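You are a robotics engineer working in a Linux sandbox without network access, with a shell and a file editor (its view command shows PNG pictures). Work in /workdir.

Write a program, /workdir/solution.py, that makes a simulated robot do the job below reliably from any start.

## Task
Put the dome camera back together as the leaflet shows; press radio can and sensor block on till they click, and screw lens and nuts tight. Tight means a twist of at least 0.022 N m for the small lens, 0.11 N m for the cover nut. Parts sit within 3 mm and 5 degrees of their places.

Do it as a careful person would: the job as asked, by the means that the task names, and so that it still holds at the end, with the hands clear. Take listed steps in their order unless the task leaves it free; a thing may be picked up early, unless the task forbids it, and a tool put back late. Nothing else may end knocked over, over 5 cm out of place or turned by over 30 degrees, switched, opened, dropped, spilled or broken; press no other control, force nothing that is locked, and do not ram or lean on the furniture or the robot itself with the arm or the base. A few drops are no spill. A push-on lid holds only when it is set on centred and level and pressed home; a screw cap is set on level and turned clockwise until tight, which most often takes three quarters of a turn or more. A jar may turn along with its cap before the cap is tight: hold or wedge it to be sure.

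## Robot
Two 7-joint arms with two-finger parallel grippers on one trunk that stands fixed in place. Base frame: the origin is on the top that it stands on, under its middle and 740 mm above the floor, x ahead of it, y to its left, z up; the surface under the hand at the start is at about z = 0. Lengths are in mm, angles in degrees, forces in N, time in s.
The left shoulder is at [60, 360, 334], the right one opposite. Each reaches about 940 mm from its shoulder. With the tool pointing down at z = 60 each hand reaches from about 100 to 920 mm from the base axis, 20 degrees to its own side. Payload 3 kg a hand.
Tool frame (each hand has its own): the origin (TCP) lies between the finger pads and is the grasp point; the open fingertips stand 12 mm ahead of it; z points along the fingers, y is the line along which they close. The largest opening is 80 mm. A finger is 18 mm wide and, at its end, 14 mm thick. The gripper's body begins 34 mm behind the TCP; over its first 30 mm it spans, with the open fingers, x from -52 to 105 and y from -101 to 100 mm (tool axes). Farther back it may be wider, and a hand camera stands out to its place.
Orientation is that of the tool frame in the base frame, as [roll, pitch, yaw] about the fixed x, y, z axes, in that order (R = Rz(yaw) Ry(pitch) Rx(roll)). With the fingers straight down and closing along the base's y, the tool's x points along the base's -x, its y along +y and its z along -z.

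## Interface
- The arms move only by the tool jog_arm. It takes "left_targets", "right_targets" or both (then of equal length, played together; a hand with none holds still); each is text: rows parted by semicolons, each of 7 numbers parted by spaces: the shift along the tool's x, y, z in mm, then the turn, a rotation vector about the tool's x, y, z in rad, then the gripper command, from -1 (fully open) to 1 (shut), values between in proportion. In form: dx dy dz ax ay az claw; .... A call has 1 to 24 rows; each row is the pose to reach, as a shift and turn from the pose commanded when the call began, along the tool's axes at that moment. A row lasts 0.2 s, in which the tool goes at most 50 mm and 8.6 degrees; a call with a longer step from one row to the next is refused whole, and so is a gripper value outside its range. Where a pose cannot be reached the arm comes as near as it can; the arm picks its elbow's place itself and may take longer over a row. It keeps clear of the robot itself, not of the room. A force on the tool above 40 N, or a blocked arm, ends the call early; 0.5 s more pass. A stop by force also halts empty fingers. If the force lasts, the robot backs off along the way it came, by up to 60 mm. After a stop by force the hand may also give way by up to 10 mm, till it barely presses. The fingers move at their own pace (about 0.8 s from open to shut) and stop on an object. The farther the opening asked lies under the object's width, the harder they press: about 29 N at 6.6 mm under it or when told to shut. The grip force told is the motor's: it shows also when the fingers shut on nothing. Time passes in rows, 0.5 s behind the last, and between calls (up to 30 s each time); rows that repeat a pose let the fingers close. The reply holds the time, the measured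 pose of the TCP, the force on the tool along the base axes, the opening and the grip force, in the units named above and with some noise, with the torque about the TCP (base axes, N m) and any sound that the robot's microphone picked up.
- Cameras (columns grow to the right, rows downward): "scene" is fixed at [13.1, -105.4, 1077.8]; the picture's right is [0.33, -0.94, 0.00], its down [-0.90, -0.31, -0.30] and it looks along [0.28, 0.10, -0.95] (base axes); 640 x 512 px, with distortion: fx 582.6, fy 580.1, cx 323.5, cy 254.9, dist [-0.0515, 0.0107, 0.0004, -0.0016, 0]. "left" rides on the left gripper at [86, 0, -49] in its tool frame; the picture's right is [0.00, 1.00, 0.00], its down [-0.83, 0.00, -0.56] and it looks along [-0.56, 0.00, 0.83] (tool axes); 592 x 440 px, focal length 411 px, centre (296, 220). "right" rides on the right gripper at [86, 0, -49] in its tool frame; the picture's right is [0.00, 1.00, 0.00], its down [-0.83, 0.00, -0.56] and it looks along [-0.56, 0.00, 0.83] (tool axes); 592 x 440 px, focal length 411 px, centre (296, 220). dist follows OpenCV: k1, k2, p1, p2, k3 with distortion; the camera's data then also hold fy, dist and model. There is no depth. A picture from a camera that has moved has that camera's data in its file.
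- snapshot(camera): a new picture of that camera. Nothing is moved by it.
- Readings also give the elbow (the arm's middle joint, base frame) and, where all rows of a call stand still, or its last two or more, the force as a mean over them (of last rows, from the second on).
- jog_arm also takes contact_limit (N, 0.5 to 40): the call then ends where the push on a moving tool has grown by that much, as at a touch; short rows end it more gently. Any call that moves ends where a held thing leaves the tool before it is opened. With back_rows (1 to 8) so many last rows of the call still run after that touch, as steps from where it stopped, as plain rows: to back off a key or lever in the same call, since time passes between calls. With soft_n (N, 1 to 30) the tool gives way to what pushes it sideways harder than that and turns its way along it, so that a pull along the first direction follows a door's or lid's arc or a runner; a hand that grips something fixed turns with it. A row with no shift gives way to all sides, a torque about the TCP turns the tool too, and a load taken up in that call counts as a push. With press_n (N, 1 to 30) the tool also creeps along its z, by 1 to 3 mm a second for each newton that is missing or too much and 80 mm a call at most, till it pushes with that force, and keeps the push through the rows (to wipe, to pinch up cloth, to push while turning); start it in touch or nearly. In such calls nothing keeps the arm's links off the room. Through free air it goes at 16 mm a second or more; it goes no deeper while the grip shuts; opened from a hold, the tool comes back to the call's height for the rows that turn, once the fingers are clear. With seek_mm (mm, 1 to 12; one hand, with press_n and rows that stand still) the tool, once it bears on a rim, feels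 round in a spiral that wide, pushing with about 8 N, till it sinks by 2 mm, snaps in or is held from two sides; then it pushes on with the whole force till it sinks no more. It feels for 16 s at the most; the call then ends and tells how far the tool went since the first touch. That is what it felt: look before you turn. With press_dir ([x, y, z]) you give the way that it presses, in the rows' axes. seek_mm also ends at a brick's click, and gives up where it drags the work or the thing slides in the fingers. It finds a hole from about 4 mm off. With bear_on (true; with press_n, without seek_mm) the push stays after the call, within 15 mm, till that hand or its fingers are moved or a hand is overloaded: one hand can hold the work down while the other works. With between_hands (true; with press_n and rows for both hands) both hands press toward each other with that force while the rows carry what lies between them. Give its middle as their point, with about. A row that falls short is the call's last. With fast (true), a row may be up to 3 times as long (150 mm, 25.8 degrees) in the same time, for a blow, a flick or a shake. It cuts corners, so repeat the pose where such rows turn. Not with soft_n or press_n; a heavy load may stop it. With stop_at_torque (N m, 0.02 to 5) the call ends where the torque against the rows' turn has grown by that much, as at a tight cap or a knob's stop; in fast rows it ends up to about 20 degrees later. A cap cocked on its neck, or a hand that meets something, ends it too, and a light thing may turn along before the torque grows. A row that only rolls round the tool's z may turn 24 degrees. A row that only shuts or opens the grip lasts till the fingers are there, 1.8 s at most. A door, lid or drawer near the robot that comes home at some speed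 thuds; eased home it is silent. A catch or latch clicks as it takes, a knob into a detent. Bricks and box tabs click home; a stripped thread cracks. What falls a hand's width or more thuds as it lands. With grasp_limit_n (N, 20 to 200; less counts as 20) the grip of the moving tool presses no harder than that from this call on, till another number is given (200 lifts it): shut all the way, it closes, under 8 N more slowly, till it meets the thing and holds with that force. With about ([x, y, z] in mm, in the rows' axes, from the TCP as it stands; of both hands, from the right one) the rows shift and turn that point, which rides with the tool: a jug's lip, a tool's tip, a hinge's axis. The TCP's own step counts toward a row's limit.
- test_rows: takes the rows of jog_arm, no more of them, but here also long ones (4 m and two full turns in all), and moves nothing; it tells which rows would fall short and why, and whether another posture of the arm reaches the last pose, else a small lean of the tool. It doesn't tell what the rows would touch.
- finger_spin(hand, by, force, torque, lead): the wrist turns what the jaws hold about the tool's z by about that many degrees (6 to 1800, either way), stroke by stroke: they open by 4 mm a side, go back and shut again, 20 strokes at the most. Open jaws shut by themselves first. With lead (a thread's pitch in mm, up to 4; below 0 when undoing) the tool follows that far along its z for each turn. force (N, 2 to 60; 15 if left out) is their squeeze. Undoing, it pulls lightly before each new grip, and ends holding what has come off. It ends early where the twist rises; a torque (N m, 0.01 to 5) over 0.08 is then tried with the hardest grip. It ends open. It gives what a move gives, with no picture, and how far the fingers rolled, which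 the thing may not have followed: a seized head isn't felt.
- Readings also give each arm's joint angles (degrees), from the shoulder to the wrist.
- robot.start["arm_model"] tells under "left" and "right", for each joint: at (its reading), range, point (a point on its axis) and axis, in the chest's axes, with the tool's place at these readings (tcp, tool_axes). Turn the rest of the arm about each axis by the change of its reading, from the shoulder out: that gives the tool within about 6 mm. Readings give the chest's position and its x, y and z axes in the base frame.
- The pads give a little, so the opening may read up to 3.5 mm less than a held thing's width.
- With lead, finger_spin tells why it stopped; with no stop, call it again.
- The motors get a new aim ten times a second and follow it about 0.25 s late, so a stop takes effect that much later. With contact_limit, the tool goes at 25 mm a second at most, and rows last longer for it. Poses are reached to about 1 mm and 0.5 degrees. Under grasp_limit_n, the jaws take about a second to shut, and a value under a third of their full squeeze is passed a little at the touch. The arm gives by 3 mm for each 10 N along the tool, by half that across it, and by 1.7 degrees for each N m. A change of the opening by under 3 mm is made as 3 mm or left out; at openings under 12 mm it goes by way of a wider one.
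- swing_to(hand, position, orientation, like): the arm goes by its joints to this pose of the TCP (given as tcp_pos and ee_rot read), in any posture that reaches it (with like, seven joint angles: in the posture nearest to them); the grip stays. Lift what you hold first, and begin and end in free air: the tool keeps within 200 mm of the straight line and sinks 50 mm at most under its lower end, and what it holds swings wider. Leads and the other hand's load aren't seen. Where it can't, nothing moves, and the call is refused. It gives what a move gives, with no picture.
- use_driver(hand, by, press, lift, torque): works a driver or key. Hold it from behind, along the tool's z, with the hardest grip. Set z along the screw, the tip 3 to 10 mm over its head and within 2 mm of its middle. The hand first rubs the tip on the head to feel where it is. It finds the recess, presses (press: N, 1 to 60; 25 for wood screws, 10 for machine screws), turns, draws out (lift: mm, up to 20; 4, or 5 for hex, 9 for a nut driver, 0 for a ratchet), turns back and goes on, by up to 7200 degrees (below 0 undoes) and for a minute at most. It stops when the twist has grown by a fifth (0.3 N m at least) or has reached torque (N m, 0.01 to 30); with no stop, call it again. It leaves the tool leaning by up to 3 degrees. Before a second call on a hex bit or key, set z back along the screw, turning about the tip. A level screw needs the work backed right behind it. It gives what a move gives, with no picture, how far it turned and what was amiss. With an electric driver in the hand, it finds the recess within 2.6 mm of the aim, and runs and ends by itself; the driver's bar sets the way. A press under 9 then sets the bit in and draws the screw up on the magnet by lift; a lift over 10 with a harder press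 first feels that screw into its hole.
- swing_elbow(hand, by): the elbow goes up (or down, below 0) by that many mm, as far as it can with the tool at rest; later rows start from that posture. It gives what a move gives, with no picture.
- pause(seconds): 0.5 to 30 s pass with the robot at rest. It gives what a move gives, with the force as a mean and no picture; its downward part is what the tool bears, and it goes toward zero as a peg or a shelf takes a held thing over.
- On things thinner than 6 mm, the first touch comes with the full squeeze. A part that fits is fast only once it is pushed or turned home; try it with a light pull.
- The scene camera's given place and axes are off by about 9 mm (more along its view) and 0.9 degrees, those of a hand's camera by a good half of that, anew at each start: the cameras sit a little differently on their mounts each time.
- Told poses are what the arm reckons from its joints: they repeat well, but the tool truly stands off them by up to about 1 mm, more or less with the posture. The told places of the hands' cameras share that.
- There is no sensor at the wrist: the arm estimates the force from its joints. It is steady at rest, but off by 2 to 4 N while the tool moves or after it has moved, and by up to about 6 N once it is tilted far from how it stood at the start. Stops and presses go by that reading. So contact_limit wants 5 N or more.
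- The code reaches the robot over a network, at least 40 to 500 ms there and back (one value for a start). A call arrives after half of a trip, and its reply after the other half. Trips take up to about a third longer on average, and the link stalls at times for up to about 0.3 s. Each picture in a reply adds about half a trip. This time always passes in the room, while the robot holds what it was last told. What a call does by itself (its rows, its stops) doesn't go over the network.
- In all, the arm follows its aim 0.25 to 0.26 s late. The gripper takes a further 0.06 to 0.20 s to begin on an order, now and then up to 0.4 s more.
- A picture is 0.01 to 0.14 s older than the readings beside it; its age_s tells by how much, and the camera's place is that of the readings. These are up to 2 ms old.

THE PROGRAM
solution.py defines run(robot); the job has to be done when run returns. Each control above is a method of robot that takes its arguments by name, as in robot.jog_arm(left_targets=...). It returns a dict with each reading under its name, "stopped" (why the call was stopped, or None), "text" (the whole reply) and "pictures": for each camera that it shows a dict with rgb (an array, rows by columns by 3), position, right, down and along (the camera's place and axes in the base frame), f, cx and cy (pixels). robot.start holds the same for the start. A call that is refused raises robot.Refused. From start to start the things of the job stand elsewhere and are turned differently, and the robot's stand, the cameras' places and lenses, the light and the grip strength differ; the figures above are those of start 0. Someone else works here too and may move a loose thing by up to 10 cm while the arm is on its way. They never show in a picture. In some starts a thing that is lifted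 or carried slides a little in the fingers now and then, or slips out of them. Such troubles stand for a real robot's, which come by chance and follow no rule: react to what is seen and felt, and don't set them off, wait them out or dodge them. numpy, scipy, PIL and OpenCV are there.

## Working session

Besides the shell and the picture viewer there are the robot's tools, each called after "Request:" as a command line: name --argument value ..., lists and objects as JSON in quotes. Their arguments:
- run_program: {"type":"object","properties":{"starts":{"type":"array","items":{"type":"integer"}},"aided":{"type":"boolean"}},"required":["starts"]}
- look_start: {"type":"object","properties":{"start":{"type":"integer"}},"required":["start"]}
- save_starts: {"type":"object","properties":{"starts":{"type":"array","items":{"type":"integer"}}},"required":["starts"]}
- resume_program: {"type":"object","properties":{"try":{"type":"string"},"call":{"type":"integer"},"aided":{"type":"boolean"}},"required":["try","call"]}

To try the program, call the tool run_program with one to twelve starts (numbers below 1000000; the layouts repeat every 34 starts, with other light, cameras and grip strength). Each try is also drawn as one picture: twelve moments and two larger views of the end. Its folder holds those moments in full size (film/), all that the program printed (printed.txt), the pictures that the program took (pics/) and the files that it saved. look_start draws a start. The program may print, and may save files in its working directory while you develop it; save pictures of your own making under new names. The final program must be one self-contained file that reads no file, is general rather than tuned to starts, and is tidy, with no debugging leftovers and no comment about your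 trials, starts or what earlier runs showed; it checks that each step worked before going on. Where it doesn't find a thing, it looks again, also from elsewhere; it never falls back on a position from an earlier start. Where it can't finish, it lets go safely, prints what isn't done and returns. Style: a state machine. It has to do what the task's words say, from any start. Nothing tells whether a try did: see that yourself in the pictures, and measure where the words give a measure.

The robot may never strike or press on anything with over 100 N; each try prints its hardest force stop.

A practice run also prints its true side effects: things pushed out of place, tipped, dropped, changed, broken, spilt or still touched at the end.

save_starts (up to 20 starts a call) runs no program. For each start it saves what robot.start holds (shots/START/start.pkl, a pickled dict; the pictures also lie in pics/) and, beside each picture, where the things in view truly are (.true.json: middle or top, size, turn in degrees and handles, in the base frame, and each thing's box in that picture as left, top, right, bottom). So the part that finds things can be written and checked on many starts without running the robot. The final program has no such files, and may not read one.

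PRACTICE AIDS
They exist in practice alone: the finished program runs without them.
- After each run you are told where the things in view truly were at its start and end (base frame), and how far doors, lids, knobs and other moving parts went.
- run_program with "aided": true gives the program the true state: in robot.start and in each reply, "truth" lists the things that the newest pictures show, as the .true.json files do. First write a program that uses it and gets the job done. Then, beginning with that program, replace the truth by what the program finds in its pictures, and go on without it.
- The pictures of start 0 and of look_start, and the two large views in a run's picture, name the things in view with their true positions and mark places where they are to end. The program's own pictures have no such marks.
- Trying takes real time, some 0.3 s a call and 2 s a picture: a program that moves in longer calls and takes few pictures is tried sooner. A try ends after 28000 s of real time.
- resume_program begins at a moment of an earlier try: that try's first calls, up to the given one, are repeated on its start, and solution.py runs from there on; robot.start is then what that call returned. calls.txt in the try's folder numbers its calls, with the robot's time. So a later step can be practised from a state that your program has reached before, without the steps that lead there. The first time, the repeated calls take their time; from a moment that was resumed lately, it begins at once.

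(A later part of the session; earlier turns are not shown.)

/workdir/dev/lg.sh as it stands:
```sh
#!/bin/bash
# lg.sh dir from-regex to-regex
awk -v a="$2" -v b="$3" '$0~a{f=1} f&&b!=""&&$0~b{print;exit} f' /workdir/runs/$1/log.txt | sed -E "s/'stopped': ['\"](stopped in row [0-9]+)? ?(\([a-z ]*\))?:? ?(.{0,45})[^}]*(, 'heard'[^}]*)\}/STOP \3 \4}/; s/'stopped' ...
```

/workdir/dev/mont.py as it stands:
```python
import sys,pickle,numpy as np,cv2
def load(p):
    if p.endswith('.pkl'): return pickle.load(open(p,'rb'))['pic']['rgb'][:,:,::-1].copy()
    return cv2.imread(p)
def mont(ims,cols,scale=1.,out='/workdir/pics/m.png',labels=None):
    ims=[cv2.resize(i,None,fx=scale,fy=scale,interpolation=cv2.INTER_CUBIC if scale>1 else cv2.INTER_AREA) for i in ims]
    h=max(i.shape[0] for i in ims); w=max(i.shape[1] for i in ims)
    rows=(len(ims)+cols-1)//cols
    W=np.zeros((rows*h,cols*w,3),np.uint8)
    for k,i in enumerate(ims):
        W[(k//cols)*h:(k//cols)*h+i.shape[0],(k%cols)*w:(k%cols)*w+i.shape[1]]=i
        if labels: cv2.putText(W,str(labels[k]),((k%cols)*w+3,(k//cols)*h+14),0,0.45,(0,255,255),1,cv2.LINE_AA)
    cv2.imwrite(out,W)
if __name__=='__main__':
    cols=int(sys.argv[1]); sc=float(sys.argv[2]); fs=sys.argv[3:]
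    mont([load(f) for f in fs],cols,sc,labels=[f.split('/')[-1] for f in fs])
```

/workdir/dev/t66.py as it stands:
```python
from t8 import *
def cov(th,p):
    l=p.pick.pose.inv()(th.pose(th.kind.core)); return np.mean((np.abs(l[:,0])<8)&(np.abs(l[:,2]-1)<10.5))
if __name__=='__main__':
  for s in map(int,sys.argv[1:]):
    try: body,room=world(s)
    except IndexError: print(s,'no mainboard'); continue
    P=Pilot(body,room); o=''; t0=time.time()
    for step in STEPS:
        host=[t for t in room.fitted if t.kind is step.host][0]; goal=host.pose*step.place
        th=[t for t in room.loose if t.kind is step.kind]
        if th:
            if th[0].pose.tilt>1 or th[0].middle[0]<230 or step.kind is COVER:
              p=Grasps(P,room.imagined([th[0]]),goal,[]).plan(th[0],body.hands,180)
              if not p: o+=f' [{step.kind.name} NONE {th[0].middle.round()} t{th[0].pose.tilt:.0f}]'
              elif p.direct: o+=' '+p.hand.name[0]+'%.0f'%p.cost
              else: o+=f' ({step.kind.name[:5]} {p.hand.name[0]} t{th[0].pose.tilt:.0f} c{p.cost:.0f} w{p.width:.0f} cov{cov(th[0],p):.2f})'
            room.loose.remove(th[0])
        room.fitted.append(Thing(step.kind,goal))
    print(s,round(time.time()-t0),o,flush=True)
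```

View /workdir/runs/039_start64/film.png

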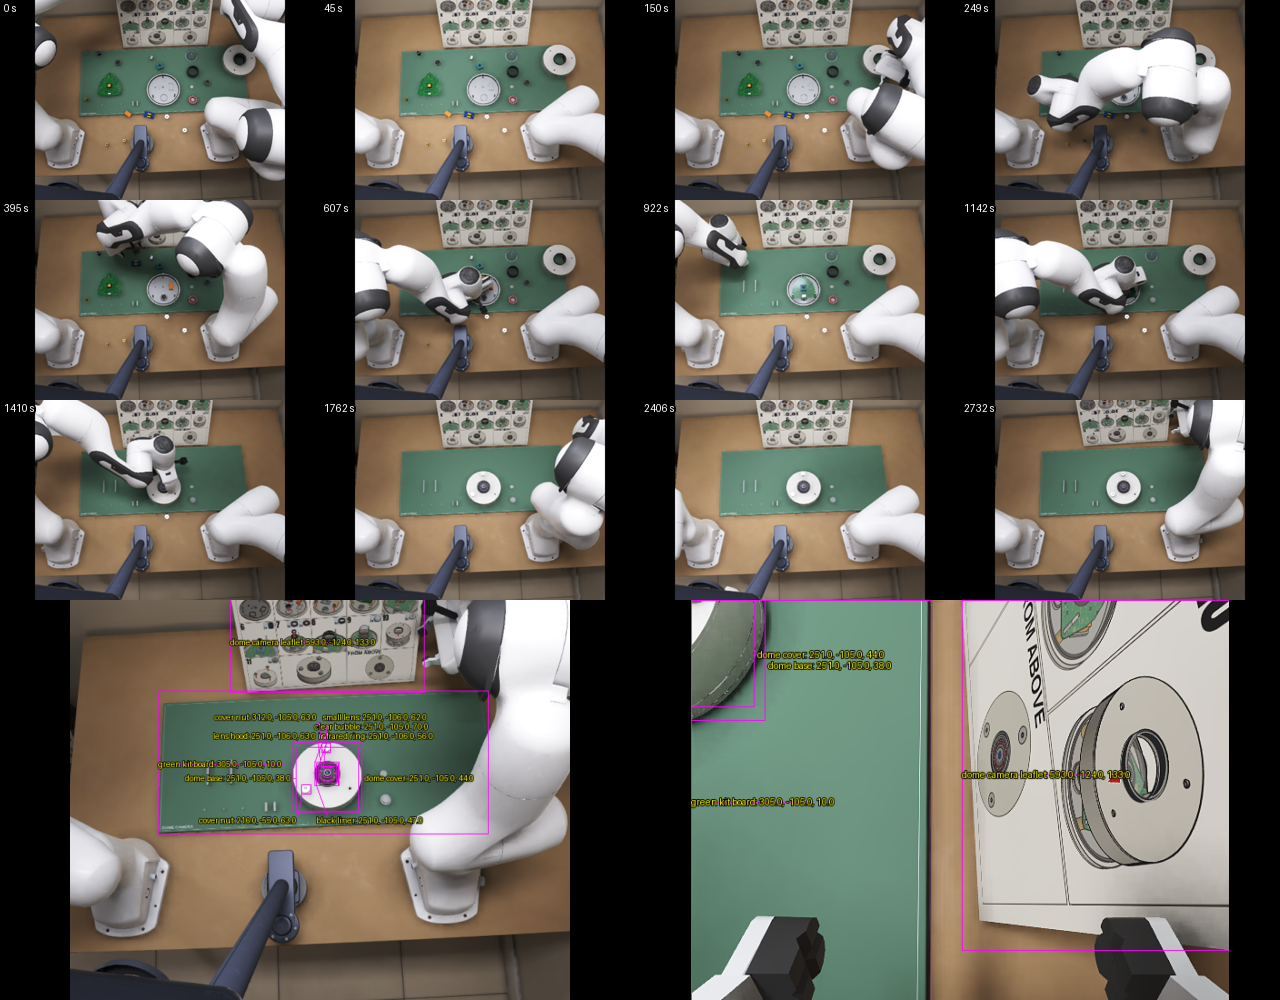

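```bash
cd /workdir; grep -n "cover nut" runs/039_start64/log.txt | grep -v identify | cut -c1-200 | head -150 | awk '{print}' | grep -v -E "CHOOSE|RECOVER"
```

```text
1091:INSPECT [cover nut] real 2049
1097:  recognised True cover nut [  53.36 -195.92    1.05] y0.2 t13.6 1.26
1099:APPROACH [cover nut] real 2065
1104:  recognised True cover nut [  56.04 -194.36   -0.  ] y0.2 t0.0 0.73
1106:PICK [cover nut] real 2088
1115:CARRY [cover nut] real 2107
1119:SET_DOWN [cover nut] real 2112
1129:INSPECT [cover nut] real 2126
1143:  recognised True cover nut [391.21  -0.93   8.  ] y23.9 t0.0 0.9
1145:APPROACH [cover nut] real 2146
1149:  recognised True cover nut [391.39  -0.94   8.  ] y23.9 t0.0 0.74
1151:PICK [cover nut] real 2154
1160:CARRY [cover nut] real 2172
1162:ALIGN [cover nut] real 2174
1172:INSERT [cover nut] real 2186
1175:SCREW [cover nut] real 2194
1188:TIGHTEN [cover nut] real 2463
1195:RELEASE [cover nut] real 2604
1200:VERIFY [cover nut] real 2608
1206:INSPECT [cover nut] real 2611
1212:  recognised True cover nut [ 121.95 -116.12   -0.  ] y24.0 t0.0 1.39
1214:APPROACH [cover nut] real 2622
1219:  recognised True cover nut [ 122.78 -115.98    0.  ] y24.0 t0.0 0.85
1221:PICK [cover nut] real 2630
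1231:CARRY [cover nut] real 2644
1235:ALIGN [cover nut] real 2649
1245:INSERT [cover nut] real 2658
1248:SCREW [cover nut] real 2666
1261:TIGHTEN [cover nut] real 3028
1268:RELEASE [cover nut] real 3184
1273:VERIFY [cover nut] real 3189
1279:INSPECT [cover nut] real 3192
1291:  recognised False cover nut [ 261.72 -243.63    7.59] y-14.7 t12.1 0.32
1292:SEARCH [cover nut] real 3214
1303:INSPECT [cover nut] real 3230
1309:  recognised True cover nut [ 130.88 -446.47    9.75] y-114.7 t90.0 0.66
1311:UNBLOCK [cover nut] real 3258
1312:  SETBACK no grasp fits the cover nut
1315:INSPECT [cover nut] real 3258
1321:  recognised True cover nut [ 131.16 -446.54    9.75] y-114.7 t90.0 0.68
1323:UNBLOCK [cover nut] real 3286
1324:  SETBACK no grasp fits the cover nut
1327:INSPECT [cover nut] real 3286
1333:  recognised True cover nut [ 131.2  -446.45    9.75] y-114.5 t90.0 0.62
1335:UNBLOCK [cover nut] real 3313
1336:  SETBACK no grasp fits the cover nut
1339:SEARCH [cover nut] real 3313
1349:INSPECT [cover nut] real 3331
1362:  recognised False cover nut [ 265.09 -243.61   -9.09] y-0.0 t4.5 0.33
1363:SEARCH [cover nut] real 3352
1388:INSPECT [cover nut] real 3394
1399:  recognised True cover nut [ 131.22 -446.6     9.8 ] y-90.5 t90.0 0.6
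1401:UNBLOCK [cover nut] real 3420
1402:  SETBACK no grasp fits the cover nut
1405:INSPECT [cover nut] real 3420
1411:  recognised True cover nut [ 130.91 -446.71    9.75] y-68.0 t90.0 0.7
1413:UNBLOCK [cover nut] real 3448
1414:  SETBACK no grasp fits the cover nut
1417:INSPECT [cover nut] real 3448
1423:  recognised True cover nut [ 130.97 -446.52    9.6 ] y-73.2 t90.0 0.71
1425:UNBLOCK [cover nut] real 3476
1426:  SETBACK no grasp fits the cover nut
1429:SEARCH [cover nut] real 3476
1445:INSPECT [cover nut] real 3509
1462:  recognised False cover nut [156.23 -96.95   7.7 ] y-102.2 t88.9 0.26
1463:SEARCH [cover nut] real 3542
1478:INSPECT [cover nut] real 3570
1489:  recognised False cover nut [ 135.86 -311.63   11.2 ] y-173.6 t77.3 0.33
1490:SEARCH [cover nut] real 3593
1500:INSPECT [cover nut] real 3604
1512:  recognised False cover nut [148.96 -43.75  -1.47] y4.5 t38.4 0.29
1513:SEARCH [cover nut] real 3623
1520:INSPECT [cover nut] real 3634
1533:  recognised False cover nut [ 206.79 -244.63   17.6 ] y-132.8 t90.0 0.33
1534:SEARCH [cover nut] real 3659
1545:INSPECT [cover nut] real 3679
1558:  recognised False cover nut [207.72 -60.83  12.99] y-136.9 t95.4 0.6
1559:SEARCH [cover nut] real 3700
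1566:INSPECT [cover nut] real 3711
1577:  recognised False cover nut [ 477.44 -223.06    9.38] y167.6 t56.2 0.45
1578:SEARCH [cover nut] real 3733
1584:INSPECT [cover nut] real 3740
1595:  recognised False cover nut [158.11 279.67   3.38] y-97.3 t73.0 0.38
1596:SEARCH [cover nut] real 3756
1604:INSPECT [cover nut] real 3765
1617:  recognised False cover nut [146.55 228.4    9.8 ] y76.9 t90.5 0.27
1618:SEARCH [cover nut] real 3788
1626:INSPECT [cover nut] real 3802
1638:  recognised False cover nut [196.45  25.61  10.53] y-118.1 t50.9 0.4
1639:SEARCH [cover nut] real 3822
1645:INSPECT [cover nut] real 3829
1651:  recognised False cover nut [296.69 113.9   12.9 ] y-69.2 t46.5 0.3
1652:SEARCH [cover nut] real 3839
1659:INSPECT [cover nut] real 3848
1671:  recognised False cover nut [260.69 133.36  11.91] y-0.1 t99.5 0.29
1672:SEARCH [cover nut] real 3865
1683:INSPECT [cover nut] real 3888
1695:  recognised False cover nut [303.11 -68.65  17.51] y145.4 t90.0 0.67
1696:SEARCH [cover nut] real 3908
1722:INSPECT [cover nut] real 3946
1748:  recognised False cover nut [154.73 103.05   9.48] y-90.7 t89.7 0.34
1749:SEARCH [cover nut] real 3985
1755:INSPECT [cover nut] real 3994
1766:  recognised False cover nut [146.27 280.06   1.56] y86.3 t82.8 0.35
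1767:SEARCH [cover nut] real 4016
1775:INSPECT [cover nut] real 4029
1788:  recognised False cover nut [300.58 187.95  18.7 ] y-11.0 t105.6 0.26
1789:SEARCH [cover nut] real 4048
1800:INSPECT [cover nut] real 4063
1806:  recognised False cover nut [ 504.27 -340.11    9.65] y-172.1 t90.0 0.62
1807:SEARCH [cover nut] real 4070
1813:  SETBACK the cover nut is not in sight
1816:SEARCH [cover nut] real 4079
```

```bash
cd /workdir; cat src/f_room.py; ls runs/039_start64/film; ls runs/039_start64 | grep state
```

```text
# ---------------------------------------------------------------- the room

# Fixed to the robot's stand: the camera post with its bracket, and the feet of the arms.
STAND = [Round(52, 0, 46), box(190, 62, 40, 104, at=(-15, 0)),
         *[box(188, 186, 0, 20, at=(-6, y)) for y in (-360, 360)],
         *[box(150, 150, 0, 70, at=(-20, y)) for y in (-360, 360)],
         *[Round(r, 0, z, at=(60, y)) for r, z in ((76, 40), (68, 100), (60, 300)) for y in (-360, 360)]]
# The robot keeps its hands out of these, and its fingers 123.5 mm away from the points.
KEEP_OUT, KEEP_OFF = [Round(103.5, 0, 400, at=(60, y)) for y in (-360, 360)], grid([60], [-360, 360], [83])
# Fixed to the kit board, about the dome base: the board itself and its holders.
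MAT = [box(330, 810, -MAT_TOP, 0, at=(55, 0))]
HOLDERS = [box(24, 26, 0, 5, at=(-60, 135)), Round(8, 0, 11, at=(-50, -137)), Round(8, 0, 4, at=(10, -137)),
           *[Round(3, 0, 5, at=(-60, y)) for y in (200, 245, 290)], *[Round(5, 0, 9, at=(30 + x, 255 + y)) for x, y in STUDS]]


def off_robot(tcps, R, gap):
    """How far the hand at each of these points is from where the robot refuses to take it."""
    body = distance_to(KEEP_OUT, tcps[:, None] + HAND_BALLS[:, :3] @ R.T) - HAND_BALLS[:, 3]
    fingers = tcps[:, None] + grid([0], [-gap / 2 - 6, gap / 2 + 6], [5]) @ R.T
    return np.minimum(body.min(1), norm(fingers[:, :, None] - KEEP_OFF).min((1, 2)) - 123.5)


class Room:
    """What the arms have to keep clear of: furniture, the parts fitted so far and the loose ones."""

    def __init__(self):
        self.board = None
        self.fitted, self.loose, self.taken_spots = [], [], []

    def move_assembly(self, before, after):
        """Slides and turns the whole assembly as one of its parts has gone from before to after."""
        change = flat(*after.p[:2], 0, after.yaw) * flat(*before.p[:2], 0, before.yaw).inv()
        for thing in self.fitted:
            thing.pose = change * thing.pose

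    def rest(self, kind, R, xy, lift=0.0):
        """The pose with these axes that has its middle over xy and lies on the mat or the table, or lift above."""
        pose = kind.resting(R, xy, 0.0)
        skin = pose(kind.skin)
        over_mat = MAT[0].distance_across(self.board.inv()(skin)[:, :2]) < -0.5
        return pose.shifted((max(0.0, (MAT_TOP * over_mat - skin[:, 2]).max()) + lift) * Z)

    def ceiling(self):
        """The height that clears all parts."""
        return max([68.0] + [thing.pose.p[2] + thing.kind.height for thing in self.fitted]) if self.board else 290.0

    def furniture_distances(self, points):
        """Distances to the robot's camera post, and to the leaflet and a wide berth along the walls."""
        z = points[..., 2]
        post = np.hypot(points[..., 0] + 0.2 * np.maximum(z - 100, 0), points[..., 1]) - 24
        others = np.full(z.shape, 1000.0)
        if self.board:
            x, y, _ = np.moveaxis(self.board.inv()(points), -1, 0)
            leaflet = np.maximum.reduce([(229 - x) * 0.878 + z * 0.479, np.abs(y) - 213, z - 268])
            others = np.minimum.reduce([leaflet, y + 590, 720 - y, 400 - x])
        return np.array([np.minimum(post, distance_to(STAND[:2], points)), others])

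    def ground_distance(self, points):
        return np.minimum(points[..., 2], distance_to(MAT + HOLDERS, self.board.inv()(points)))

    def distances(self, points):
        """How far each point is from the table and all that stands on it; beyond 45 mm, only roughly."""
        cloud = points.reshape(-1, 3)
        bodies = [(STAND[2:], Pose())] + [thing.body for thing in self.fitted + self.loose
                                          if norm(cloud - thing.middle).min() < thing.kind.radius + thing.kind.height / 2 + 45]
        return np.min([*self.furniture_distances(points), self.ground_distance(points),
                       *(distance_to(shape, pose.inv()(points)) for shape, pose in bodies)], 0)

    def clearance(self, balls):
        return (self.distances(balls[:, :3]) - balls[:, 3]).min()

    def imagined(self, gone, fitted=()):
        """The room as it would be without some loose parts, and with more fitted ones."""
        room = copy(self)
        room.fitted, room.loose = [*self.fitted, *fitted], [thing for thing in self.loose if thing not in gone]
        return room

    def free_spots(self, radius):
        """Spots on the mat with room for a part and the fingers, those in easy reach of both hands first."""
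        spots = self.board(grid(np.arange(-100, 220, 12), np.arange(-400, 400, 12), [1]))
        local = self.board.inv()(spots)
        room = np.minimum(distance_to(HOLDERS, local), 15 - MAT[0].distance_across(local[:, :2]))
        for thing in self.fitted + self.loose:
            room = np.minimum(room, norm(spots[:, :2] - thing.middle[:2]) - thing.kind.radius)
        for spot in self.taken_spots:
            room = np.minimum(room, norm(spots[:, :2] - spot[:2]) - 20)
        cost = norm(spots[:, :2] - (self.board.p[0] + 140, 0)) + 6 * np.maximum(0, radius + 40 - room)
        chosen = []
        for index in np.argsort(cost):
            if room[index] > radius + 20 and all(norm(spots[index] - spot) > 35 for spot in chosen):
                chosen.append(spots[index])
            if len(chosen) == 6:
                break
        return chosen

    def open_ground(self, kind, points):
        """Which points may be the middle of a loose part: on the table, off the stand, the leaflet and the assembly,
        and for a small part not within a holder."""
        local = self.board.inv()(points)
        x, y, _ = local.T
        return ((points[:, 0] > -30) & (x < 420) & (np.abs(y + 15) < 615) & ((x < 235) | (np.abs(y) > 215))
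                & (norm((points - self.fitted[0].pose.p)[:, :2]) > 80) & (distance_to(STAND, points * (1, 1, 0) + Z) > 3)
                & ((kind.radius > 13.5) | (distance_to(HOLDERS, local) > 1)))


# ---------------------------------------------------------------- recognising parts

LEVEL_ENOUGH = 4.0
CONVINCING, PLAIN = 0.55, 0.45


def colour_cast(views):
    """The camera's tint, judged by the green mat."""
    chroma = np.vstack([view.chroma[::4, ::4].reshape(-1, 2) for view in views])
    greenish = chroma[(chroma[:, 0] < -0.15) & (chroma[:, 1] < 0.1)]
    return np.median(greenish, 0) - HUES["mat"][0] if len(greenish) else np.zeros(2)


def hue_peaks(kind, view):
    """Pixels where a patch of the kind's colour and size lies on bare ground, best first."""
    centre = view.on_level(view.centre, MAT_TOP + kind.height / 2)
    size = max(3, round(0.8 * kind.radius * view.f / norm(centre - view.camera.p))) | 1
    own = view.colours[kind.hue] if kind.hue != "grey" else np.maximum.reduce(
        [view.colours[name] for name in ("grey", "dark", "violet")])
    own = own[::2, ::2]
    inner, outer = (cv2.blur(own, (side, side), borderType=cv2.BORDER_CONSTANT) for side in (size, 2 * size + 1))
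    response = cv2.GaussianBlur(np.sqrt(np.maximum(inner, 0)) * (1 - (4 * outer - inner) / 3), (0, 0), size / 6)
    rows, columns = np.nonzero((response >= cv2.dilate(response, np.ones((size, size)))) & (response > 0.3))
    order = np.argsort(-response[rows, columns])
    return 2.0 * np.c_[columns, rows][order]


def sought(shape, view, pose, mm, others=()):
    """(likeness, pose) of the best match within so many mm."""
    return view.search(shape, pose, round(mm * view.f / norm(pose.p - view.camera.p)) + 1, others)


def rated(kind, views, pose, others=()):
    likeness = np.mean([view.likeness(kind.looks, pose, 1, others).max() for view in views])
    return Thing(kind, pose, float(likeness) / kind.typical)


def spun_to_keys(kind, view, pose, others=()):
    """The pose turned about its axis till the marks on a round body match."""
    step = 75 / kind.radius
    poses = [pose * flat(0, 0, 0, yaw) for yaw in np.arange(0, kind.symmetry, step)]
    return max(poses, key=lambda turned: view.likeness(kind.keys, turned, 1, [(kind.shape, turned), *others]).max())


def sighting(kind, view, pose, others):
    """The Fit of a large part of the assembly, which may have been pushed and turned a little."""
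    ends = STUD_ENDS if kind is COVER else []
    shape, keys = kind.shape + ends, kind.keys + ends
    step = 3 * norm(pose.p - view.camera.p) / view.f
    span = np.arange(-9, 9 + step, step)
    shifts = grid(span, span, [0])

    def turned(start, most):
        angle = math.degrees(step / kind.radius)
        return [start * flat(0, 0, 0, yaw * angle) for yaw in range(-int(most / angle), int(most / angle) + 1)]

    def fitted(start):
        return Fit(shape, [view], start, (1, 1, 0, 0, 0, 1 if kind.symmetry else 0), (6, 4, 3, 2), others)

    starts = turned(pose, 8 if kind.symmetry and not keys else 0)
    evidence = np.array([view.evidence(shape, start, shifts, others) for start in starts]) - norm(shifts)
    best, shift = np.unravel_index(evidence.argmax(), evidence.shape)
    fit = fitted(starts[best].shifted(shifts[shift]))
    if keys:
        fit = fitted(max(turned(fit.pose, 16), key=lambda start: view.evidence(
            keys, start, np.zeros((1, 3)), [(shape, start), *others])[0] - 0.2 * start.angle_to(pose)))
    return max(fitted(pose), fit, key=lambda option: option.support)


def guesses(kind, view, spot, room, reach, others, fallen=False, tilted=False):
    """Poses on the view's ray to the spot that match best: upright, or else also fallen over, or also tilted."""
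    def tried(R, near, mm, lift=0.0):
        pose = room.rest(kind, R, near, lift)
        for _ in range(2):
            pose = room.rest(kind, R, view.on_level(view.project(near), pose(kind.middle)[2]), lift)
        return *sought(kind.looks, view, pose, mm, others), lift

    def best(options, count=1):
        return sorted(options, key=lambda option: -option[0])[:count]

    found = best((tried(R, spot, reach, lift) for R in kind.attitudes("upright") for lift in {0.0, kind.perch}),
                 4 if kind.symmetry == 360 else 1 + bool(kind.perch))
    if fallen:
        found += best((tried(R, spot, reach) for R in kind.attitudes("lying")), 4)
        found += best(tried(R, spot, reach) for R in kind.attitudes("inverted"))
    axes = [turn(Z, yaw) @ X for yaw in range(0, 360, 45)] + [Z, -Z]
    for option in [option for option in found if option[1].tilt < 135 and tilted]:
        for angle in (24, 14, 10, 6):
            _, pose, lift = option
            option, = best([option] + [tried(turn(axis, angle) @ pose.R, pose(kind.middle), 4, lift) for axis in axes])
        found.append(option)
    return [pose for _, pose, _ in found]


def crossing(views, points):
    """The point nearest to the rays from each view through its point."""
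    weights = [np.eye(3) - 0.999 * np.outer(ray, ray) for ray in (unit(p - v.camera.p) for v, p in zip(views, points))]
    return np.linalg.solve(sum(weights), sum(w @ p for w, p in zip(weights, points)))


def slid(kind, views, pose, others):
    """The Thing fitted to the views by sliding and turning it on its level."""
    return rated(kind, views, Fit(kind.shape, views, pose, (2, 2, 0.05, 0, 0, 6), (5, 3, 2), others).pose, others)


def levelled(kind, R):
    """The nearest axes in which the part rests on a face or, if it is round, on its side."""
    up = R[2]
    rest = up * (1, 1, 0) if not kind.symmetry and abs(up[2]) < 0.7 else up * (np.abs(up) == np.abs(up).max())
    return R @ Rotation.align_vectors([up], [unit(rest)])[0].as_matrix()


def refined(kind, views, pose, room, others):
    """Things near the pose as the views show them together: one fitted freely, and one set level if it nearly is."""
    seen = [sought(kind.looks, view, pose, 7, others)[1].p for view in views]
    free = Fit(kind.shape, views, Pose(crossing(views, seen), pose.R), (2, 2, 2, 6, 6, 6), (5, 4, 3, 2, 2), others).pose
    things, R = [rated(kind, views, free, others)], levelled(kind, free.R)
    if free.angle_to(Pose(R=R)) < (15 if free.tilt < 45 else 22):
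        level = min((room.rest(kind, R, free(kind.middle), lift) for lift in {0.0, kind.perch}),
                    key=lambda resting: abs(resting.p[2] - free.p[2]))
        things.append(slid(kind, views, level, others))
    return things


def credit(thing, room):
    """A Thing's score, lessened the less likely its attitude is where it lies."""
    tilt, over_edge = thing.pose.tilt, abs(MAT[0].distance_across(room.board.inv()(thing.middle)[:2])) < thing.kind.radius + 3
    if abs(wrap(tilt, 90)) < 0.01:
        return thing.score * (1.0, 0.95, 0.75)[round(tilt / 90)]
    return thing.score * (0.65 if tilt > (120 if over_edge else 60) else 0.92 if over_edge and tilt > LEVEL_ENOUGH else 0.81)


def apartness(thing, view, others):
    """1 if bare ground shows round the Thing, as it does round a loose part, and down to 0 where little does."""
    hull = cv2.convexHull(np.float32(view.project(thing.pose(thing.kind.skin))))[:, 0]
    rim = np.vstack([np.linspace(a, b, 1 + int(norm(b - a) / 2), endpoint=False) for a, b in zip(hull, np.roll(hull, -1, 0))])
    rim += (2 + 3.5 * view.f / norm(thing.middle - view.camera.p)) * unit(rim - view.project(thing.middle))
    ground = view.sample(rim, view.colours["ground"])[:, 0]
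    return float(np.interp(np.where(view.shows(view.on_level(rim, MAT_TOP), others), ground, 0.65).mean(), (0.35, 0.65), (0, 1)))


def identify(kind, views, spot, room, reach, others=()):
    """The likeliest Thing of this kind near the spot, however it lies."""
    things = [thing for pose in guesses(kind, views[0], spot, room, reach, others, fallen=True, tilted=True)
              for thing in refined(kind, views, pose, room, others)]
    thing = max(things, key=lambda thing: credit(thing, room))
    if kind.keys:
        thing, = sorted(refined(kind, views, spun_to_keys(kind, views[0], thing.pose, others), room, others),
                        key=lambda thing: credit(thing, room))[-1:]
    return thing


def found_over(place, step, view, others):
    """The Thing that the view shows at the step's place, or else stuck on its way down to there."""
    def merit(thing):
        return thing.score - 0.15 * norm((thing.pose.p - place.p)[:2]) - 0.005 * (thing.pose.p - place.p)[2]

    seated = slid(step.kind, [view], place, others)
    lifts = [] if merit(seated) > 0.5 and norm(seated.pose.p - place.p) < 1.3 else np.arange(2, step.entry + 2, 2.0)
    return max([seated] + [slid(step.kind, [view], place.shifted(lift * Z), others) for lift in lifts], key=merit)


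def spot_things(view, kinds, room):
    """All that may be a loose part of these kinds in the view."""
    found, others = [], [thing.body for thing in room.fitted]
    for kind in kinds:
        spots = view.on_level(hue_peaks(kind, view), MAT_TOP + kind.height / 2)
        spots = spots[room.open_ground(kind, spots) & view.shows(spots, others, border=8)]
        for spot in spots[:8 if kind.hue == "grey" else 4]:
            poses = guesses(kind, view, spot, room, 2 + kind.radius / 2, others, fallen=kind.tumbles and kind.radius < 21)
            thing = max((slid(kind, [view], pose, others) for pose in poses), key=lambda thing: credit(thing, room))
            found.append(Thing(kind, thing.pose, credit(thing, room) * apartness(thing, view, others)))
    return found


def sifted(things, wanted):
    """The surest things that do not overlap, large and coloured ones first; beyond those wanted, only very sure ones."""
    def rank(thing):
        return thing.score + 0.3 * (thing.kind.hue != "grey") + min(thing.score, CONVINCING) * min(thing.kind.radius / 25, 1)

    kept = []
    for thing in sorted(things, key=rank, reverse=True):
        apart = all(norm((thing.middle - other.middle)[:2]) > 0.7 * (thing.kind.radius + other.kind.radius) for other in kept)
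        surplus = sum(other.kind is thing.kind for other in kept) >= wanted.count(thing.kind)
        if apart and thing.kind in wanted and thing.score > (0.75 if surplus else 0.39 if thing.kind.hue == "grey" else 0.3):
            kept.append(thing)
    return kept
00_0s.png
01_45s.png
02_150s.png
03_249s.png
04_395s.png
05_607s.png
06_922s.png
07_1142s.png
08_1410s.png
09_1762s.png
10_2406s.png
11_2732s.png
state00.pkl
state01.pkl
state02.pkl
state03.pkl
state04.pkl
state05.pkl
state06.pkl
state07.pkl
state08.pkl
state09.pkl
state10.pkl
state11.pkl
state12.pkl
state13.pkl
state14.pkl
state15.pkl
state16.pkl
state17.pkl
```

```bash
cd /workdir; sed -n 1303,1312p runs/039_start64/log.txt | cut -c1-200; tail -42 runs/039_start64/log.txt | cut -c1-220; cat dev/t58.py; cat dev/vis.py
```

```text
INSPECT [cover nut] real 3230
  #834 1625.1 swing r  p[ 200.5 -491.   184.4] r[179.7, -48.0, 150.3] F[-0.9, 2.1, -1.5] T[-0.01, -0.1, 0.08] g80.1/0.0 
  #835 1626.2 pause r {'seconds': 0.5} p[ 200.6 -490.7  184.4] r[179.9, -48.0, 150.3] F[-0.7, 2.0, -1.5] T[0.0, -0.08, 0.09] g80.1/0.0 
  PIC v114
  identify cover nut 1 [ 130.94 -446.41    9.8 ] y-90.6 t90.0 0.67
  identify cover nut 1 [ 130.88 -446.47    9.75] y-114.7 t90.0 0.66
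  recognised True cover nut [ 130.88 -446.47    9.75] y-114.7 t90.0 0.66
  plan None
UNBLOCK [cover nut] real 3258
  SETBACK no grasp fits the cover nut
  #1299 2652.6 jog_a l  p[473.8 -90.5 114.9] r[179.9, -0.2, 159.7] F[-1.4, 1.1, 0.6] T[-0.07, 0.06, 0.05] g80.1/0.1 
  #1300 2655.3 swing l  p[275.8 207.9 840.1] r[180.0, 35.1, 144.9] F[-3.8, 1.2, 1.1] T[0.14, -0.24, 0.15] g80.1/0.1 
  #1301 2657.5 swing r  p[477.8 -85.8 251.9] r[179.9, -19.8, -134.9] F[0.0, -0.3, -1.1] T[-0.01, -0.03, 0.09] g80.1/0.1 
  #1302 2658.7 pause r {'seconds': 0.5} p[477.8 -85.8 252.3] r[179.9, -19.7, -134.9] F[-0.4, -0.3, -0.9] T[-0.01, -0.06, 0.08] g80.1/0.1 
  PIC v217
  loose []
  #1304 2662.2 swing r  p[452.6 -77.1 248.7] r[-179.8, -33.9, -135.1] F[-0.8, -0.3, 0.7] T[0.14, -0.34, 0.15] g80.1/0.1 
  #1305 2663.3 pause r {'seconds': 0.5} p[452.7 -77.2 248.7] r[-179.9, -33.9, -135.1] F[-0.6, -0.4, 0.9] T[0.15, -0.33, 0.14] g80.1/0.1 
  PIC v218
  loose []
  #1307 2667.3 swing r  p[392.8  32.2 248.3] r[-179.9, -33.9, -135.1] F[-0.1, -1.7, 0.2] T[0.08, -0.07, 0.14] g80.1/0.1 
  #1308 2668.4 pause r {'seconds': 0.5} p[392.9  32.3 248.5] r[-179.9, -33.9, -135.1] F[-0.1, -1.8, 0.2] T[0.1, -0.05, 0.13] g80.1/0.0 
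  PIC v219
  loose []
  #1310 2672.5 swing r  p[452.6 132.3 248. ] r[179.9, -33.9, -134.9] F[-0.2, -0.6, 0.9] T[0.1, -0.23, 0.15] g80.1/0.0 
  #1311 2673.6 pause r {'seconds': 0.5} p[452.7 132.3 248.3] r[179.9, -33.9, -134.9] F[-0.1, -0.4, 0.8] T[0.08, -0.22, 0.14] g80.1/0.1 
  PIC v220
  loose []
   via [23. -8.  2. 96. -0. 91. 15.] from [ 47.  44.   6.  63.  -0. 107.   7.] to [-10.  -6.  -4. 136.   0.  84.   1.]
  #1313 2678.1 swing r  p[527.5   6.7 412.5] r[-177.6, -17.0, -152.8] F[0.0, 1.6, -1.3] T[-0.13, 0.06, 0.09] g80.1/0.0 
  #1314 2679.8 swing r  p[ 524.6 -149.2  540.5] r[-179.7, 0.0, -170.4] F[-0.9, 0.7, -1.2] T[-0.08, 0.04, 0.02] g80.1/0.1 
  #1315 2682.5 swing r  p[ 404.2 -448.   249.3] r[-179.9, -33.8, 165.1] F[0.8, 1.4, -1.6] T[-0.19, 0.18, 0.0] g80.1/0.1 
  #1316 2683.6 pause r {'seconds': 0.5} p[ 404.2 -448.   249.3] r[-179.9, -33.8, 165.1] F[0.7, 1.5, -1.5] T[-0.18, 0.16, 0.01] g80.1/0.0 
  PIC v221
  loose [('covnut', 490, -329, 90, np.float64(0.66))]
CHOOSE [cover nut] real 4531
INSPECT [cover nut] real 4531
  #1318 2687.4 swing r  p[ 277.5 -209.4  839.9] r[179.8, 35.1, -145.0] F[-1.2, 2.2, -2.6] T[-0.23, -0.21, -0.07] g80.1/0.1 
  #1319 2692.5 swing l  p[ 469.  -293.1  200.9] r[179.8, -34.1, -59.9] F[-0.9, 2.2, 3.5] T[0.11, 0.06, 0.13] g80.1/0.0 
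  #1320 2693.6 pause l {'seconds': 0.5} p[ 469.  -293.1  201. ] r[179.8, -34.1, -59.9] F[-1.0, 2.2, 3.6] T[0.15, 0.07, 0.11] g80.1/0.0 
  PIC v222
  identify cover nut 1 [ 492.07 -339.73    9.65] y-172.7 t90.0 0.6
  identify cover nut 1 [ 491.94 -339.74    9.78] y-179.3 t90.0 0.63
  recognised True cover nut [ 491.94 -339.74    9.78] y-179.3 t90.0 0.63
  plan ('right', False, 688, np.float64(20.0), 169, array([ 495.35, -336.62,   22.73]), array([-0.13,  0.73, -0.67]), 61, array([389.35,   1.17,  31.  ]), array([ 0.36, -0.62, -0.69]))
APPROACH [cover nut] real 4567
  #1322 2724.3 swing l  p[277.  207.7 840.5] r[180.0, 35.0, 145.0] F[-1.7, 2.3, 1.9] T[0.02, 0.0, 0.03] g80.1/0.0 
   via [ 11.   3. -34. 132.  32. 100.  36.] from [ 34. -40.   0.  85.   1. 100.  -0.] to [ 11.  20. -23. 131.  56.  69.  47.]
  #1323 2727.5 swing r  p[ 467.7 -270.6  532. ] r[161.8, -16.4, 173.5] F[0.1, 3.6, -1.3] T[-0.1, 0.05, 0.06] g80.1/0.1 
  #1324 2729.8 swing r  p[ 413.  -384.2  266.1] r[-159.5, -59.1, 98.0] F[-0.2, 2.9, -2.3] T[-0.01, 0.2, -0.02] g80.1/0.0 
  #1325 2731.4 swing r  p[ 520.2 -340.2  144.4] r[-162.8, -46.7, 76.3] F[-1.3, 1.0, -4.2] T[0.14, -0.14, -0.12] g76.2/0.0 {'stopped': 'stopped (right hand): the force on the tool passed its limit at 52 N (the readings ar
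  SETBACK the right arm was stopped: stopped (right hand): the force on the tool passed its limit at 52 N (the readings are from after the stop); the commanded pose is now the measured one
from t66 import *
for xy in ((float(sys.argv[1]),-342.6),):
  body,room=world(19); P=Pilot(body,room); room.loose=[]
  for step in STEPS[:-3]:
    host=[t for t in room.fitted if t.kind is step.host][0]; room.fitted.append(Thing(step.kind,host.pose*step.place))
  goal=room.fitted[-1].pose*STEPS[-1].place
  for R in [np.eye(3)]+[turn(Z,y)@turn(X,90) for y in (-100,-91,-80,-45,0,45,90,135,180,225)]:
    t0=time.time(); th=Thing(NUT,room.rest(NUT,R,vec(*xy,0)))
    p=Grasps(P,room,goal,[]).plan(th,body.hands,180)
    print(xy[0],R[:,2].round(1),p and (p.hand.name,round(p.cost),round(p.width),round(p.pick.cost),p.pick.pose.p.round(),p.pick.pose.R[:,2],p.pick.pose.R[:,1],p.setting,round(cov(th,p),2)),round(time.time()-t0),flush=True)
import pickle,sys,glob,time
for f in sorted(glob.glob(__import__('os').environ.get('SRC','/workdir/src')+'/[a-i]_*.py')): exec(open(f).read())
sys.path.insert(0,'/workdir/dev')
from mont import mont
np.set_printoptions(precision=2,suppress=True,linewidth=170)
def campose(p): return Pose(p['position'],Rotation.from_matrix(np.c_[p['right'],p['down'],p['along']]).as_matrix())
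_a=math.atan2(0.5624,0.8269)
NOM=Pose((86,0,-49),np.c_[Y,(-math.cos(_a),0,-math.sin(_a)),(-math.sin(_a),0,math.cos(_a))])
def load(f,mount=None,hand=None):
    d=pickle.load(open(f,'rb')); tool=campose(d['pic'])*NOM.inv()
    h=d.get('hand',hand)
    v=View(d['pic'],tool,mount or NOM,d.get(f'{h}_finger_gap',d.get('last',{}).get(f'{h}_finger_gap',80))); v.d=d; v.hand=h; return v
def draw(v,items,sc=3,crop=None,others=()):
    im=cv2.resize(np.clip(v.image[:,:,::-1]*min(2.5,max(1,110/v.image.mean())),0,255).astype(np.uint8),None,fx=sc,fy=sc,interpolation=cv2.INTER_CUBIC)
    allp=[]
    for shape,pose in items:
        rows=v.outline(shape,pose,others); uv=v.project(pose(rows[:,:3])); allp.append(uv)
        for u in uv: cv2.circle(im,tuple(np.round(((u+0.5)*sc-0.5)*8).astype(int)),8,(0,0,255),-1,cv2.LINE_AA,3)
    if crop:
        uv=np.vstack(allp) if allp and len(np.vstack(allp)) else np.array([[296,220]]); c=((uv.min(0)+uv.max(0))/2*sc).astype(int); h=crop//2
        im=cv2.copyMakeBorder(im,h,h,h,h,0)[c[1]:c[1]+crop,c[0]:c[0]+crop]
    return im
def geofit(make,par,free,views,poses,reaches=(4,3,2,2,1.5),extra=None):
    """offline: fit the shape's dimensions and a 6-dof pose for each view"""
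    par=dict(par); poses=list(poses)
    for reach in reaches:
        Js=[];O=[];W=[]; n=len(free)
        for k,v in enumerate(views):
            eye=poses[k].inv()(v.camera.p); step=3*norm(eye)/v.f
            def rows(p): return np.vstack([r for pc in make(**p) for r in pc.edges(eye,step)])
            r0=rows(par); ok=v.shows(poses[k](r0[:,:3]))&~hidden_by(make(**par),r0[:,:3],eye)
            ic=v.camera.inv()*poses[k]; s,al,ac=v.edge_frames(r0[ok],ic); o,c=v.match(s,al,ac,r0[ok,6],reach)
            J=np.zeros((ok.sum(),n+6*len(views)+6))
            for i,name in enumerate(free):
                r1=rows({**par,name:par[name]+1e-5})
                if len(r1)==len(r0): J[:,i]=dot(v.pixels(ic(r1[ok,:3]))-s,ac)/1e-5
            for i in range(6):
                J[:,n+6*k+i]=J[:,-6+i]=dot(v.project(poses[k].nudged(1e-5*np.eye(6)[i])(r0[ok,:3]))-s,ac)/1e-5
            Js.append(J);O.append(o);W.append(edge_weight(c))
        J=np.vstack(Js);o=np.concatenate(O);w=np.concatenate(W)
        pr=np.diag(1/np.r_[np.full(n,1.5),np.tile([.15,.15,.15,.0005,.0005,.0005],len(views)),extra if extra is not None else [3,3,1e-4,1e-6,1e-6,.05]]**2); st=np.zeros(J.shape[1])
        for sc in (reach,reach/2,reach/3,reach/4):
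            t=w/(1+((o-J@st)/sc)**2)**2; st=np.linalg.solve((J.T*t)@J+pr,(J.T*t)@o)
        for i,name in enumerate(free): par[name]+=st[i]
        poses=[p.nudged(st[n+6*k:n+6*k+6]+st[-6:]) for k,p in enumerate(poses)]
    print('support',np.mean(w*(np.abs(o-J@st)<1)).round(2),{k:round(float(x),2) for k,x in par.items()})
    return par,poses
KINDS=tuple(dict.fromkeys(s.kind for s in STEPS)); KN={k.name:k for k in (BASE,*KINDS)}
def th(t): return t and Thing(KN[t[0]],Pose(t[1],t[2]),t[3])
def loadv(f):
    d=pickle.load(open(f,'rb')); v=View(d['pic'],Pose(*d['tool']),Pose(*d['mount']),d['gap'],d['cast']); v.d=d
    v.held=th(d['held']); v.thing=th(d['thing']); v.room=Room(); v.room.board=Pose(d['board']); v.room.fitted=[th(t) for t in d['fitted']]; v.room.loose=[th(t) for t in d['loose']]
    return v
def ps(P): return '%s y%.1f t%.1f' % (P.p.round(2), P.yaw, P.tilt)
```

```bash
cd /workdir; W=250 bash dev/lg.sh 039_start121 "recognised True cover nut . 176.85" "SETBACK no grasp"; cat src/b_arm.py | sed -n 1,116p
```

```text
  recognised True cover nut [ 176.85 -342.44    9.7 ] y-52.6 t90.0 0.63
  plan ('left', False, 995, np.float64(70.0), 363, ([ 179.2 , -317.21,   18.16]), ([-0.54,  0.  , -0.84]), 66, ([408.49,  68.81,  26.16]), ([-0.27, -0.47, -0.84]))
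APPROACH [cover nut] real 3264
  #997 1779.9 swing r  p[ 276.2 -209.3  840. ] F[0.0, 1.3, 0.9] g80.0/0.1 
  #998 1783.5 swing l  p[ 242.3 -317.5  115.1] F[0.8, 2.3, 0.3] g80.0/0.0 
  PIC v161
  recognised True cover nut [ 176.8  -341.99    9.71] y-52.4 t90.0 0.68
  plan ('left', False, 973, np.float64(70.0), 346, ([ 179.15, -316.77,   18.16]), ([-0.54,  0.  , -0.84]), 61, ([408.49,  68.8 ,  26.16]), ([-0.27, -0.47, -0.84]))
PICK [cover nut] real 3291
  #1001 1797.7 jog_a l  p[ 242.2 -316.3  115.5] F[0.9, 2.3, -0.1] g80.0/0.2 
  #1002 1799.7 jog_a l  p[ 193.7 -316.7   39.9] F[1.0, 0.8, 0.9] g80.0/0.1 
  #1003 1801.3 jog_a l {cl: 6.0} p[ 181.9 -317.3   23.4] F[0.7, 1.3, 1.1] g80.0/0.0 
  #1004 1802.5 jog_a l {cl: 6.0} p[ 178.9 -316.1   18.5] F[1.4, 1.3, 0.4] g80.0/0.0 
  #1006 1805.2 jog_a l {'grasp_limit_n': 200} p[ 179.4 -316.4   18.2] F[0.0, 1.1, 0.7] g0.0/24.4 
  SETBACK the fingers did not close on the cover nut
RECOVER [cover nut] real 3308
  #1007 1806.7 jog_a l  p[ 179.4 -316.4   18.2] F[0.1, 1.2, 0.4] g8.1/0.0 
  #1008 1808.0 jog_a l  p[ 185.7 -316.3   28.5] F[-1.4, 1.3, -1.5] g8.1/0.1 
  #1009 1809.2 jog_a l  p[ 243.  -316.2  115.4] F[1.1, 1.2, -2.2] g8.1/0.2 
  #1010 1810.5 jog_a l  p[ 242.9 -316.4  115.6] F[1.6, 1.4, -1.8] g80.0/0.1 
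CHOOSE [cover nut] real 3320
INSPECT [cover nut] real 3320
  #1011 1814.6 swing l  p[275.4 209.1 838.6] F[0.4, 0.1, -0.2] g80.0/0.1 
  #1012 1817.5 swing r  p[ 257.5 -342.7  184.9] F[0.7, -3.6, 0.7] g80.0/0.0 
  PIC v162
  identify cover nut 1 [ 143.56 -329.19    9.76] y136.5 t90.0 0.51
  identify cover nut 1 [ 153.4  -328.25    9.72] y177.7 t90.0 0.63
  recognised True cover nut [ 153.4  -328.25    9.72] y177.7 t90.0 0.63
  plan None
UNBLOCK [cover nut] real 3341
  SETBACK no grasp fits the cover nut


# ---------------------------------------------------------------- arm model

UPPER_ARM, FOREARM, ELBOW_STEP, WRIST_STEP, HAND_LENGTH = 316.0, 384.0, 82.5, 88.0, 207.0
FINGERTIP = 12.0

# Balls (x, y, z, radius) that cover the gripper's body and the wrist, in tool axes.
HAND_BALLS = np.vstack([
    np.c_[grid([-9, 9], np.linspace(-89, 89, 12), [-47]), np.full(24, 13.5)],
    np.c_[grid([0], np.linspace(-78, 78, 7), [-76]), np.full(7, 26.0)],
    np.c_[grid([-42], [-10, 10], [-52, -72]), np.full(4, 12.2)],
    np.c_[grid([0], [-68, 68], [-130]), np.full(2, 30.0)],
    [[91, 0, -70, 18.5], [84, 0, -56, 8], [70, 0, -76, 14], [50, 0, -88, 14],
     [0, 0, -138, 47], [0, 0, -192, 48], [0, 0, -242, 48]]])


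def finger_balls(gap):
    """Balls that cover both fingers at this opening, in tool axes."""
    rows = [(4, 8.5, 3.6), (10, 8.5, 3.6), (4, 2, 4), (11, 2, 4), (5, -6, 5), (13, -6, 5),
            (6, -16, 6), (16, -16, 6), (7, -27, 7), (19, -27, 7)]
    return np.array([(x * (9.5 - r), side * (gap / 2 + y), z, r)
                     for y, z, r in rows for x in (-1, 0, 1) for side in (-1, 1)])


def signed_angle(axis, a, b):
    return np.degrees(np.arctan2(dot(np.cross(a, b), axis), dot(a, b)))


class Arm:
    """Forward and closed-form inverse kinematics of one arm, and the balls that cover it."""

    def __init__(self, model, chest):
        self.at = np.array(model["at"], float)
        self.range = np.array(model["range"], float)
        self.points = chest(model["point"])
        self.axes = unit(np.array(model["axis"]) @ chest.R.T)
        self.tool = chest * Pose(model["tcp"], Rotation.from_matrix(np.array(model["tool_axes"]).T).as_matrix())
        self.shoulder = self.points[0]
        self.side = float(np.sign(self.axes[0, 2]))
        self.zero = self.at - self._angles(list(self.axes), self.tool.R[:, 0])

    @staticmethod
    def _angles(axes, tool_x):
        chain = [X, *axes, tool_x]
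        return np.stack([signed_angle(chain[i + 1], chain[i], chain[i + 2]) for i in range(7)], -1)

    def frames(self, q):
        """Joint points, joint axes, TCP and tool axes for each row of joint angles."""
        change = np.radians(np.atleast_2d(q) - self.at)
        R, t = np.tile(np.eye(3), (len(change), 1, 1)), np.zeros((len(change), 3))
        points, axes = [], []
        for i in range(7):
            points.append(R @ self.points[i] + t)
            axes.append(R @ self.axes[i])
            R = R @ Rotation.from_rotvec(change[:, i, None] * self.axes[i]).as_matrix()
            t = points[-1] - R @ self.points[i]
        return np.stack(points, 1), np.stack(axes, 1), R @ self.tool.p + t, R @ self.tool.R

    def pose(self, q):
        _, _, p, R = self.frames(q)
        return Pose(p[0], R[0])

    def postures(self, pose, margin=4.0):
        """Joint angles that reach the pose, spread over the arm's redundancy."""
        along = pose.R[:, 2]
        hub = pose.p - HAND_LENGTH * along
        first = unit(np.cross(along, np.cross(hub - self.shoulder, along)))
        swivel = np.radians(np.r_[0.01, 3:360:6.0])[:, None]
        out = np.cos(swivel) * first + np.sin(swivel) * np.cross(along, first)
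        out = np.vstack([out, out])
        branch = np.repeat([1.0, -1.0], len(swivel))
        reach = hub - WRIST_STEP * out - self.shoulder
        span, w, wrist_axis = norm(reach), unit(reach), np.cross(out, along)
        a, b = math.hypot(UPPER_ARM, ELBOW_STEP), math.hypot(FOREARM, ELBOW_STEP)
        with np.errstate(invalid="ignore", divide="ignore"):
            alpha = np.arccos((a * a + span ** 2 - b * b) / (2 * a * span)) + math.atan(ELBOW_STEP / UPPER_ARM)
            beta = np.arccos((b * b + span ** 2 - a * a) / (2 * b * span)) + math.atan(ELBOW_STEP / FOREARM)
            lean = dot(w, wrist_axis)
            e1 = unit(wrist_axis - lean[:, None] * w)
            c = -lean / np.tan(beta) / np.sqrt(1 - lean ** 2)
            m = c[:, None] * e1 + (branch * np.sqrt(1 - c * c))[:, None] * np.cross(w, e1)
        upper = np.cos(alpha)[:, None] * w - np.sin(alpha)[:, None] * m
        fore = np.cos(beta)[:, None] * w + np.sin(beta)[:, None] * m
        found = []
        for flip in (1, -1):
            axes = [self.side * Z, flip * unit(np.cross(Z, upper)), self.side * upper, np.cross(w, m),
                    self.side * fore, wrist_axis, self.side * along]
            middle = self.range.mean(1)
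            found.append(middle + wrap(self._angles(axes, pose.R[:, 0]) + self.zero - middle))
        q = np.vstack(found)
        q = q[np.isfinite(q).all(1)]
        return q[self.slack(q) >= margin]

    def slack(self, q):
        """Degrees left to the nearest joint stop."""
        return np.minimum(q - self.range[:, 0], self.range[:, 1] - q).min(-1)

    def balls(self, q, carried=HAND_BALLS):
        """Centres and radii of balls over the trunk end, the forearm and what rides on the tool."""
        P, W, tcp, R = self.frames(q)
        shoulder, elbow, wrist = P[:, 0], P[:, 3], P[:, 4]
        upper, fore, aside = self.side * W[:, 2], self.side * W[:, 4], self.side * W[:, 5]
        bar = unit(np.cross(fore, np.cross(aside, fore)))
        links = [(shoulder - drop * Z, 60) for drop in (300, 265, 235, 205, 170, 125, 70)]
        links += [(shoulder + s * W[:, 1], 58) for s in (-62, 0, 62)]
        links += [(shoulder + s * upper, 58) for s in (70, 130, 190, 250)]
        links += [(elbow + s * W[:, 3], 55) for s in (-56, 0, 56)]
        links += [(wrist - s * fore + t * bar, r) for s, t, r in
                  ((300, 0, 57), (235, 0, 56), (180, 45, 44), (130, 75, 36), (75, 85, 34), (0, 75, 50), (0, 0, 52))]
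        centres = np.concatenate([np.stack([c for c, _ in links], 1),
                                  tcp[:, None] + carried[:, :3] @ R.transpose(0, 2, 1)], 1)
        return centres, np.r_[[r for _, r in links], carried[:, 3]]


TRUNK_END, FOREARM_END = slice(0, 12), slice(19, None)
```

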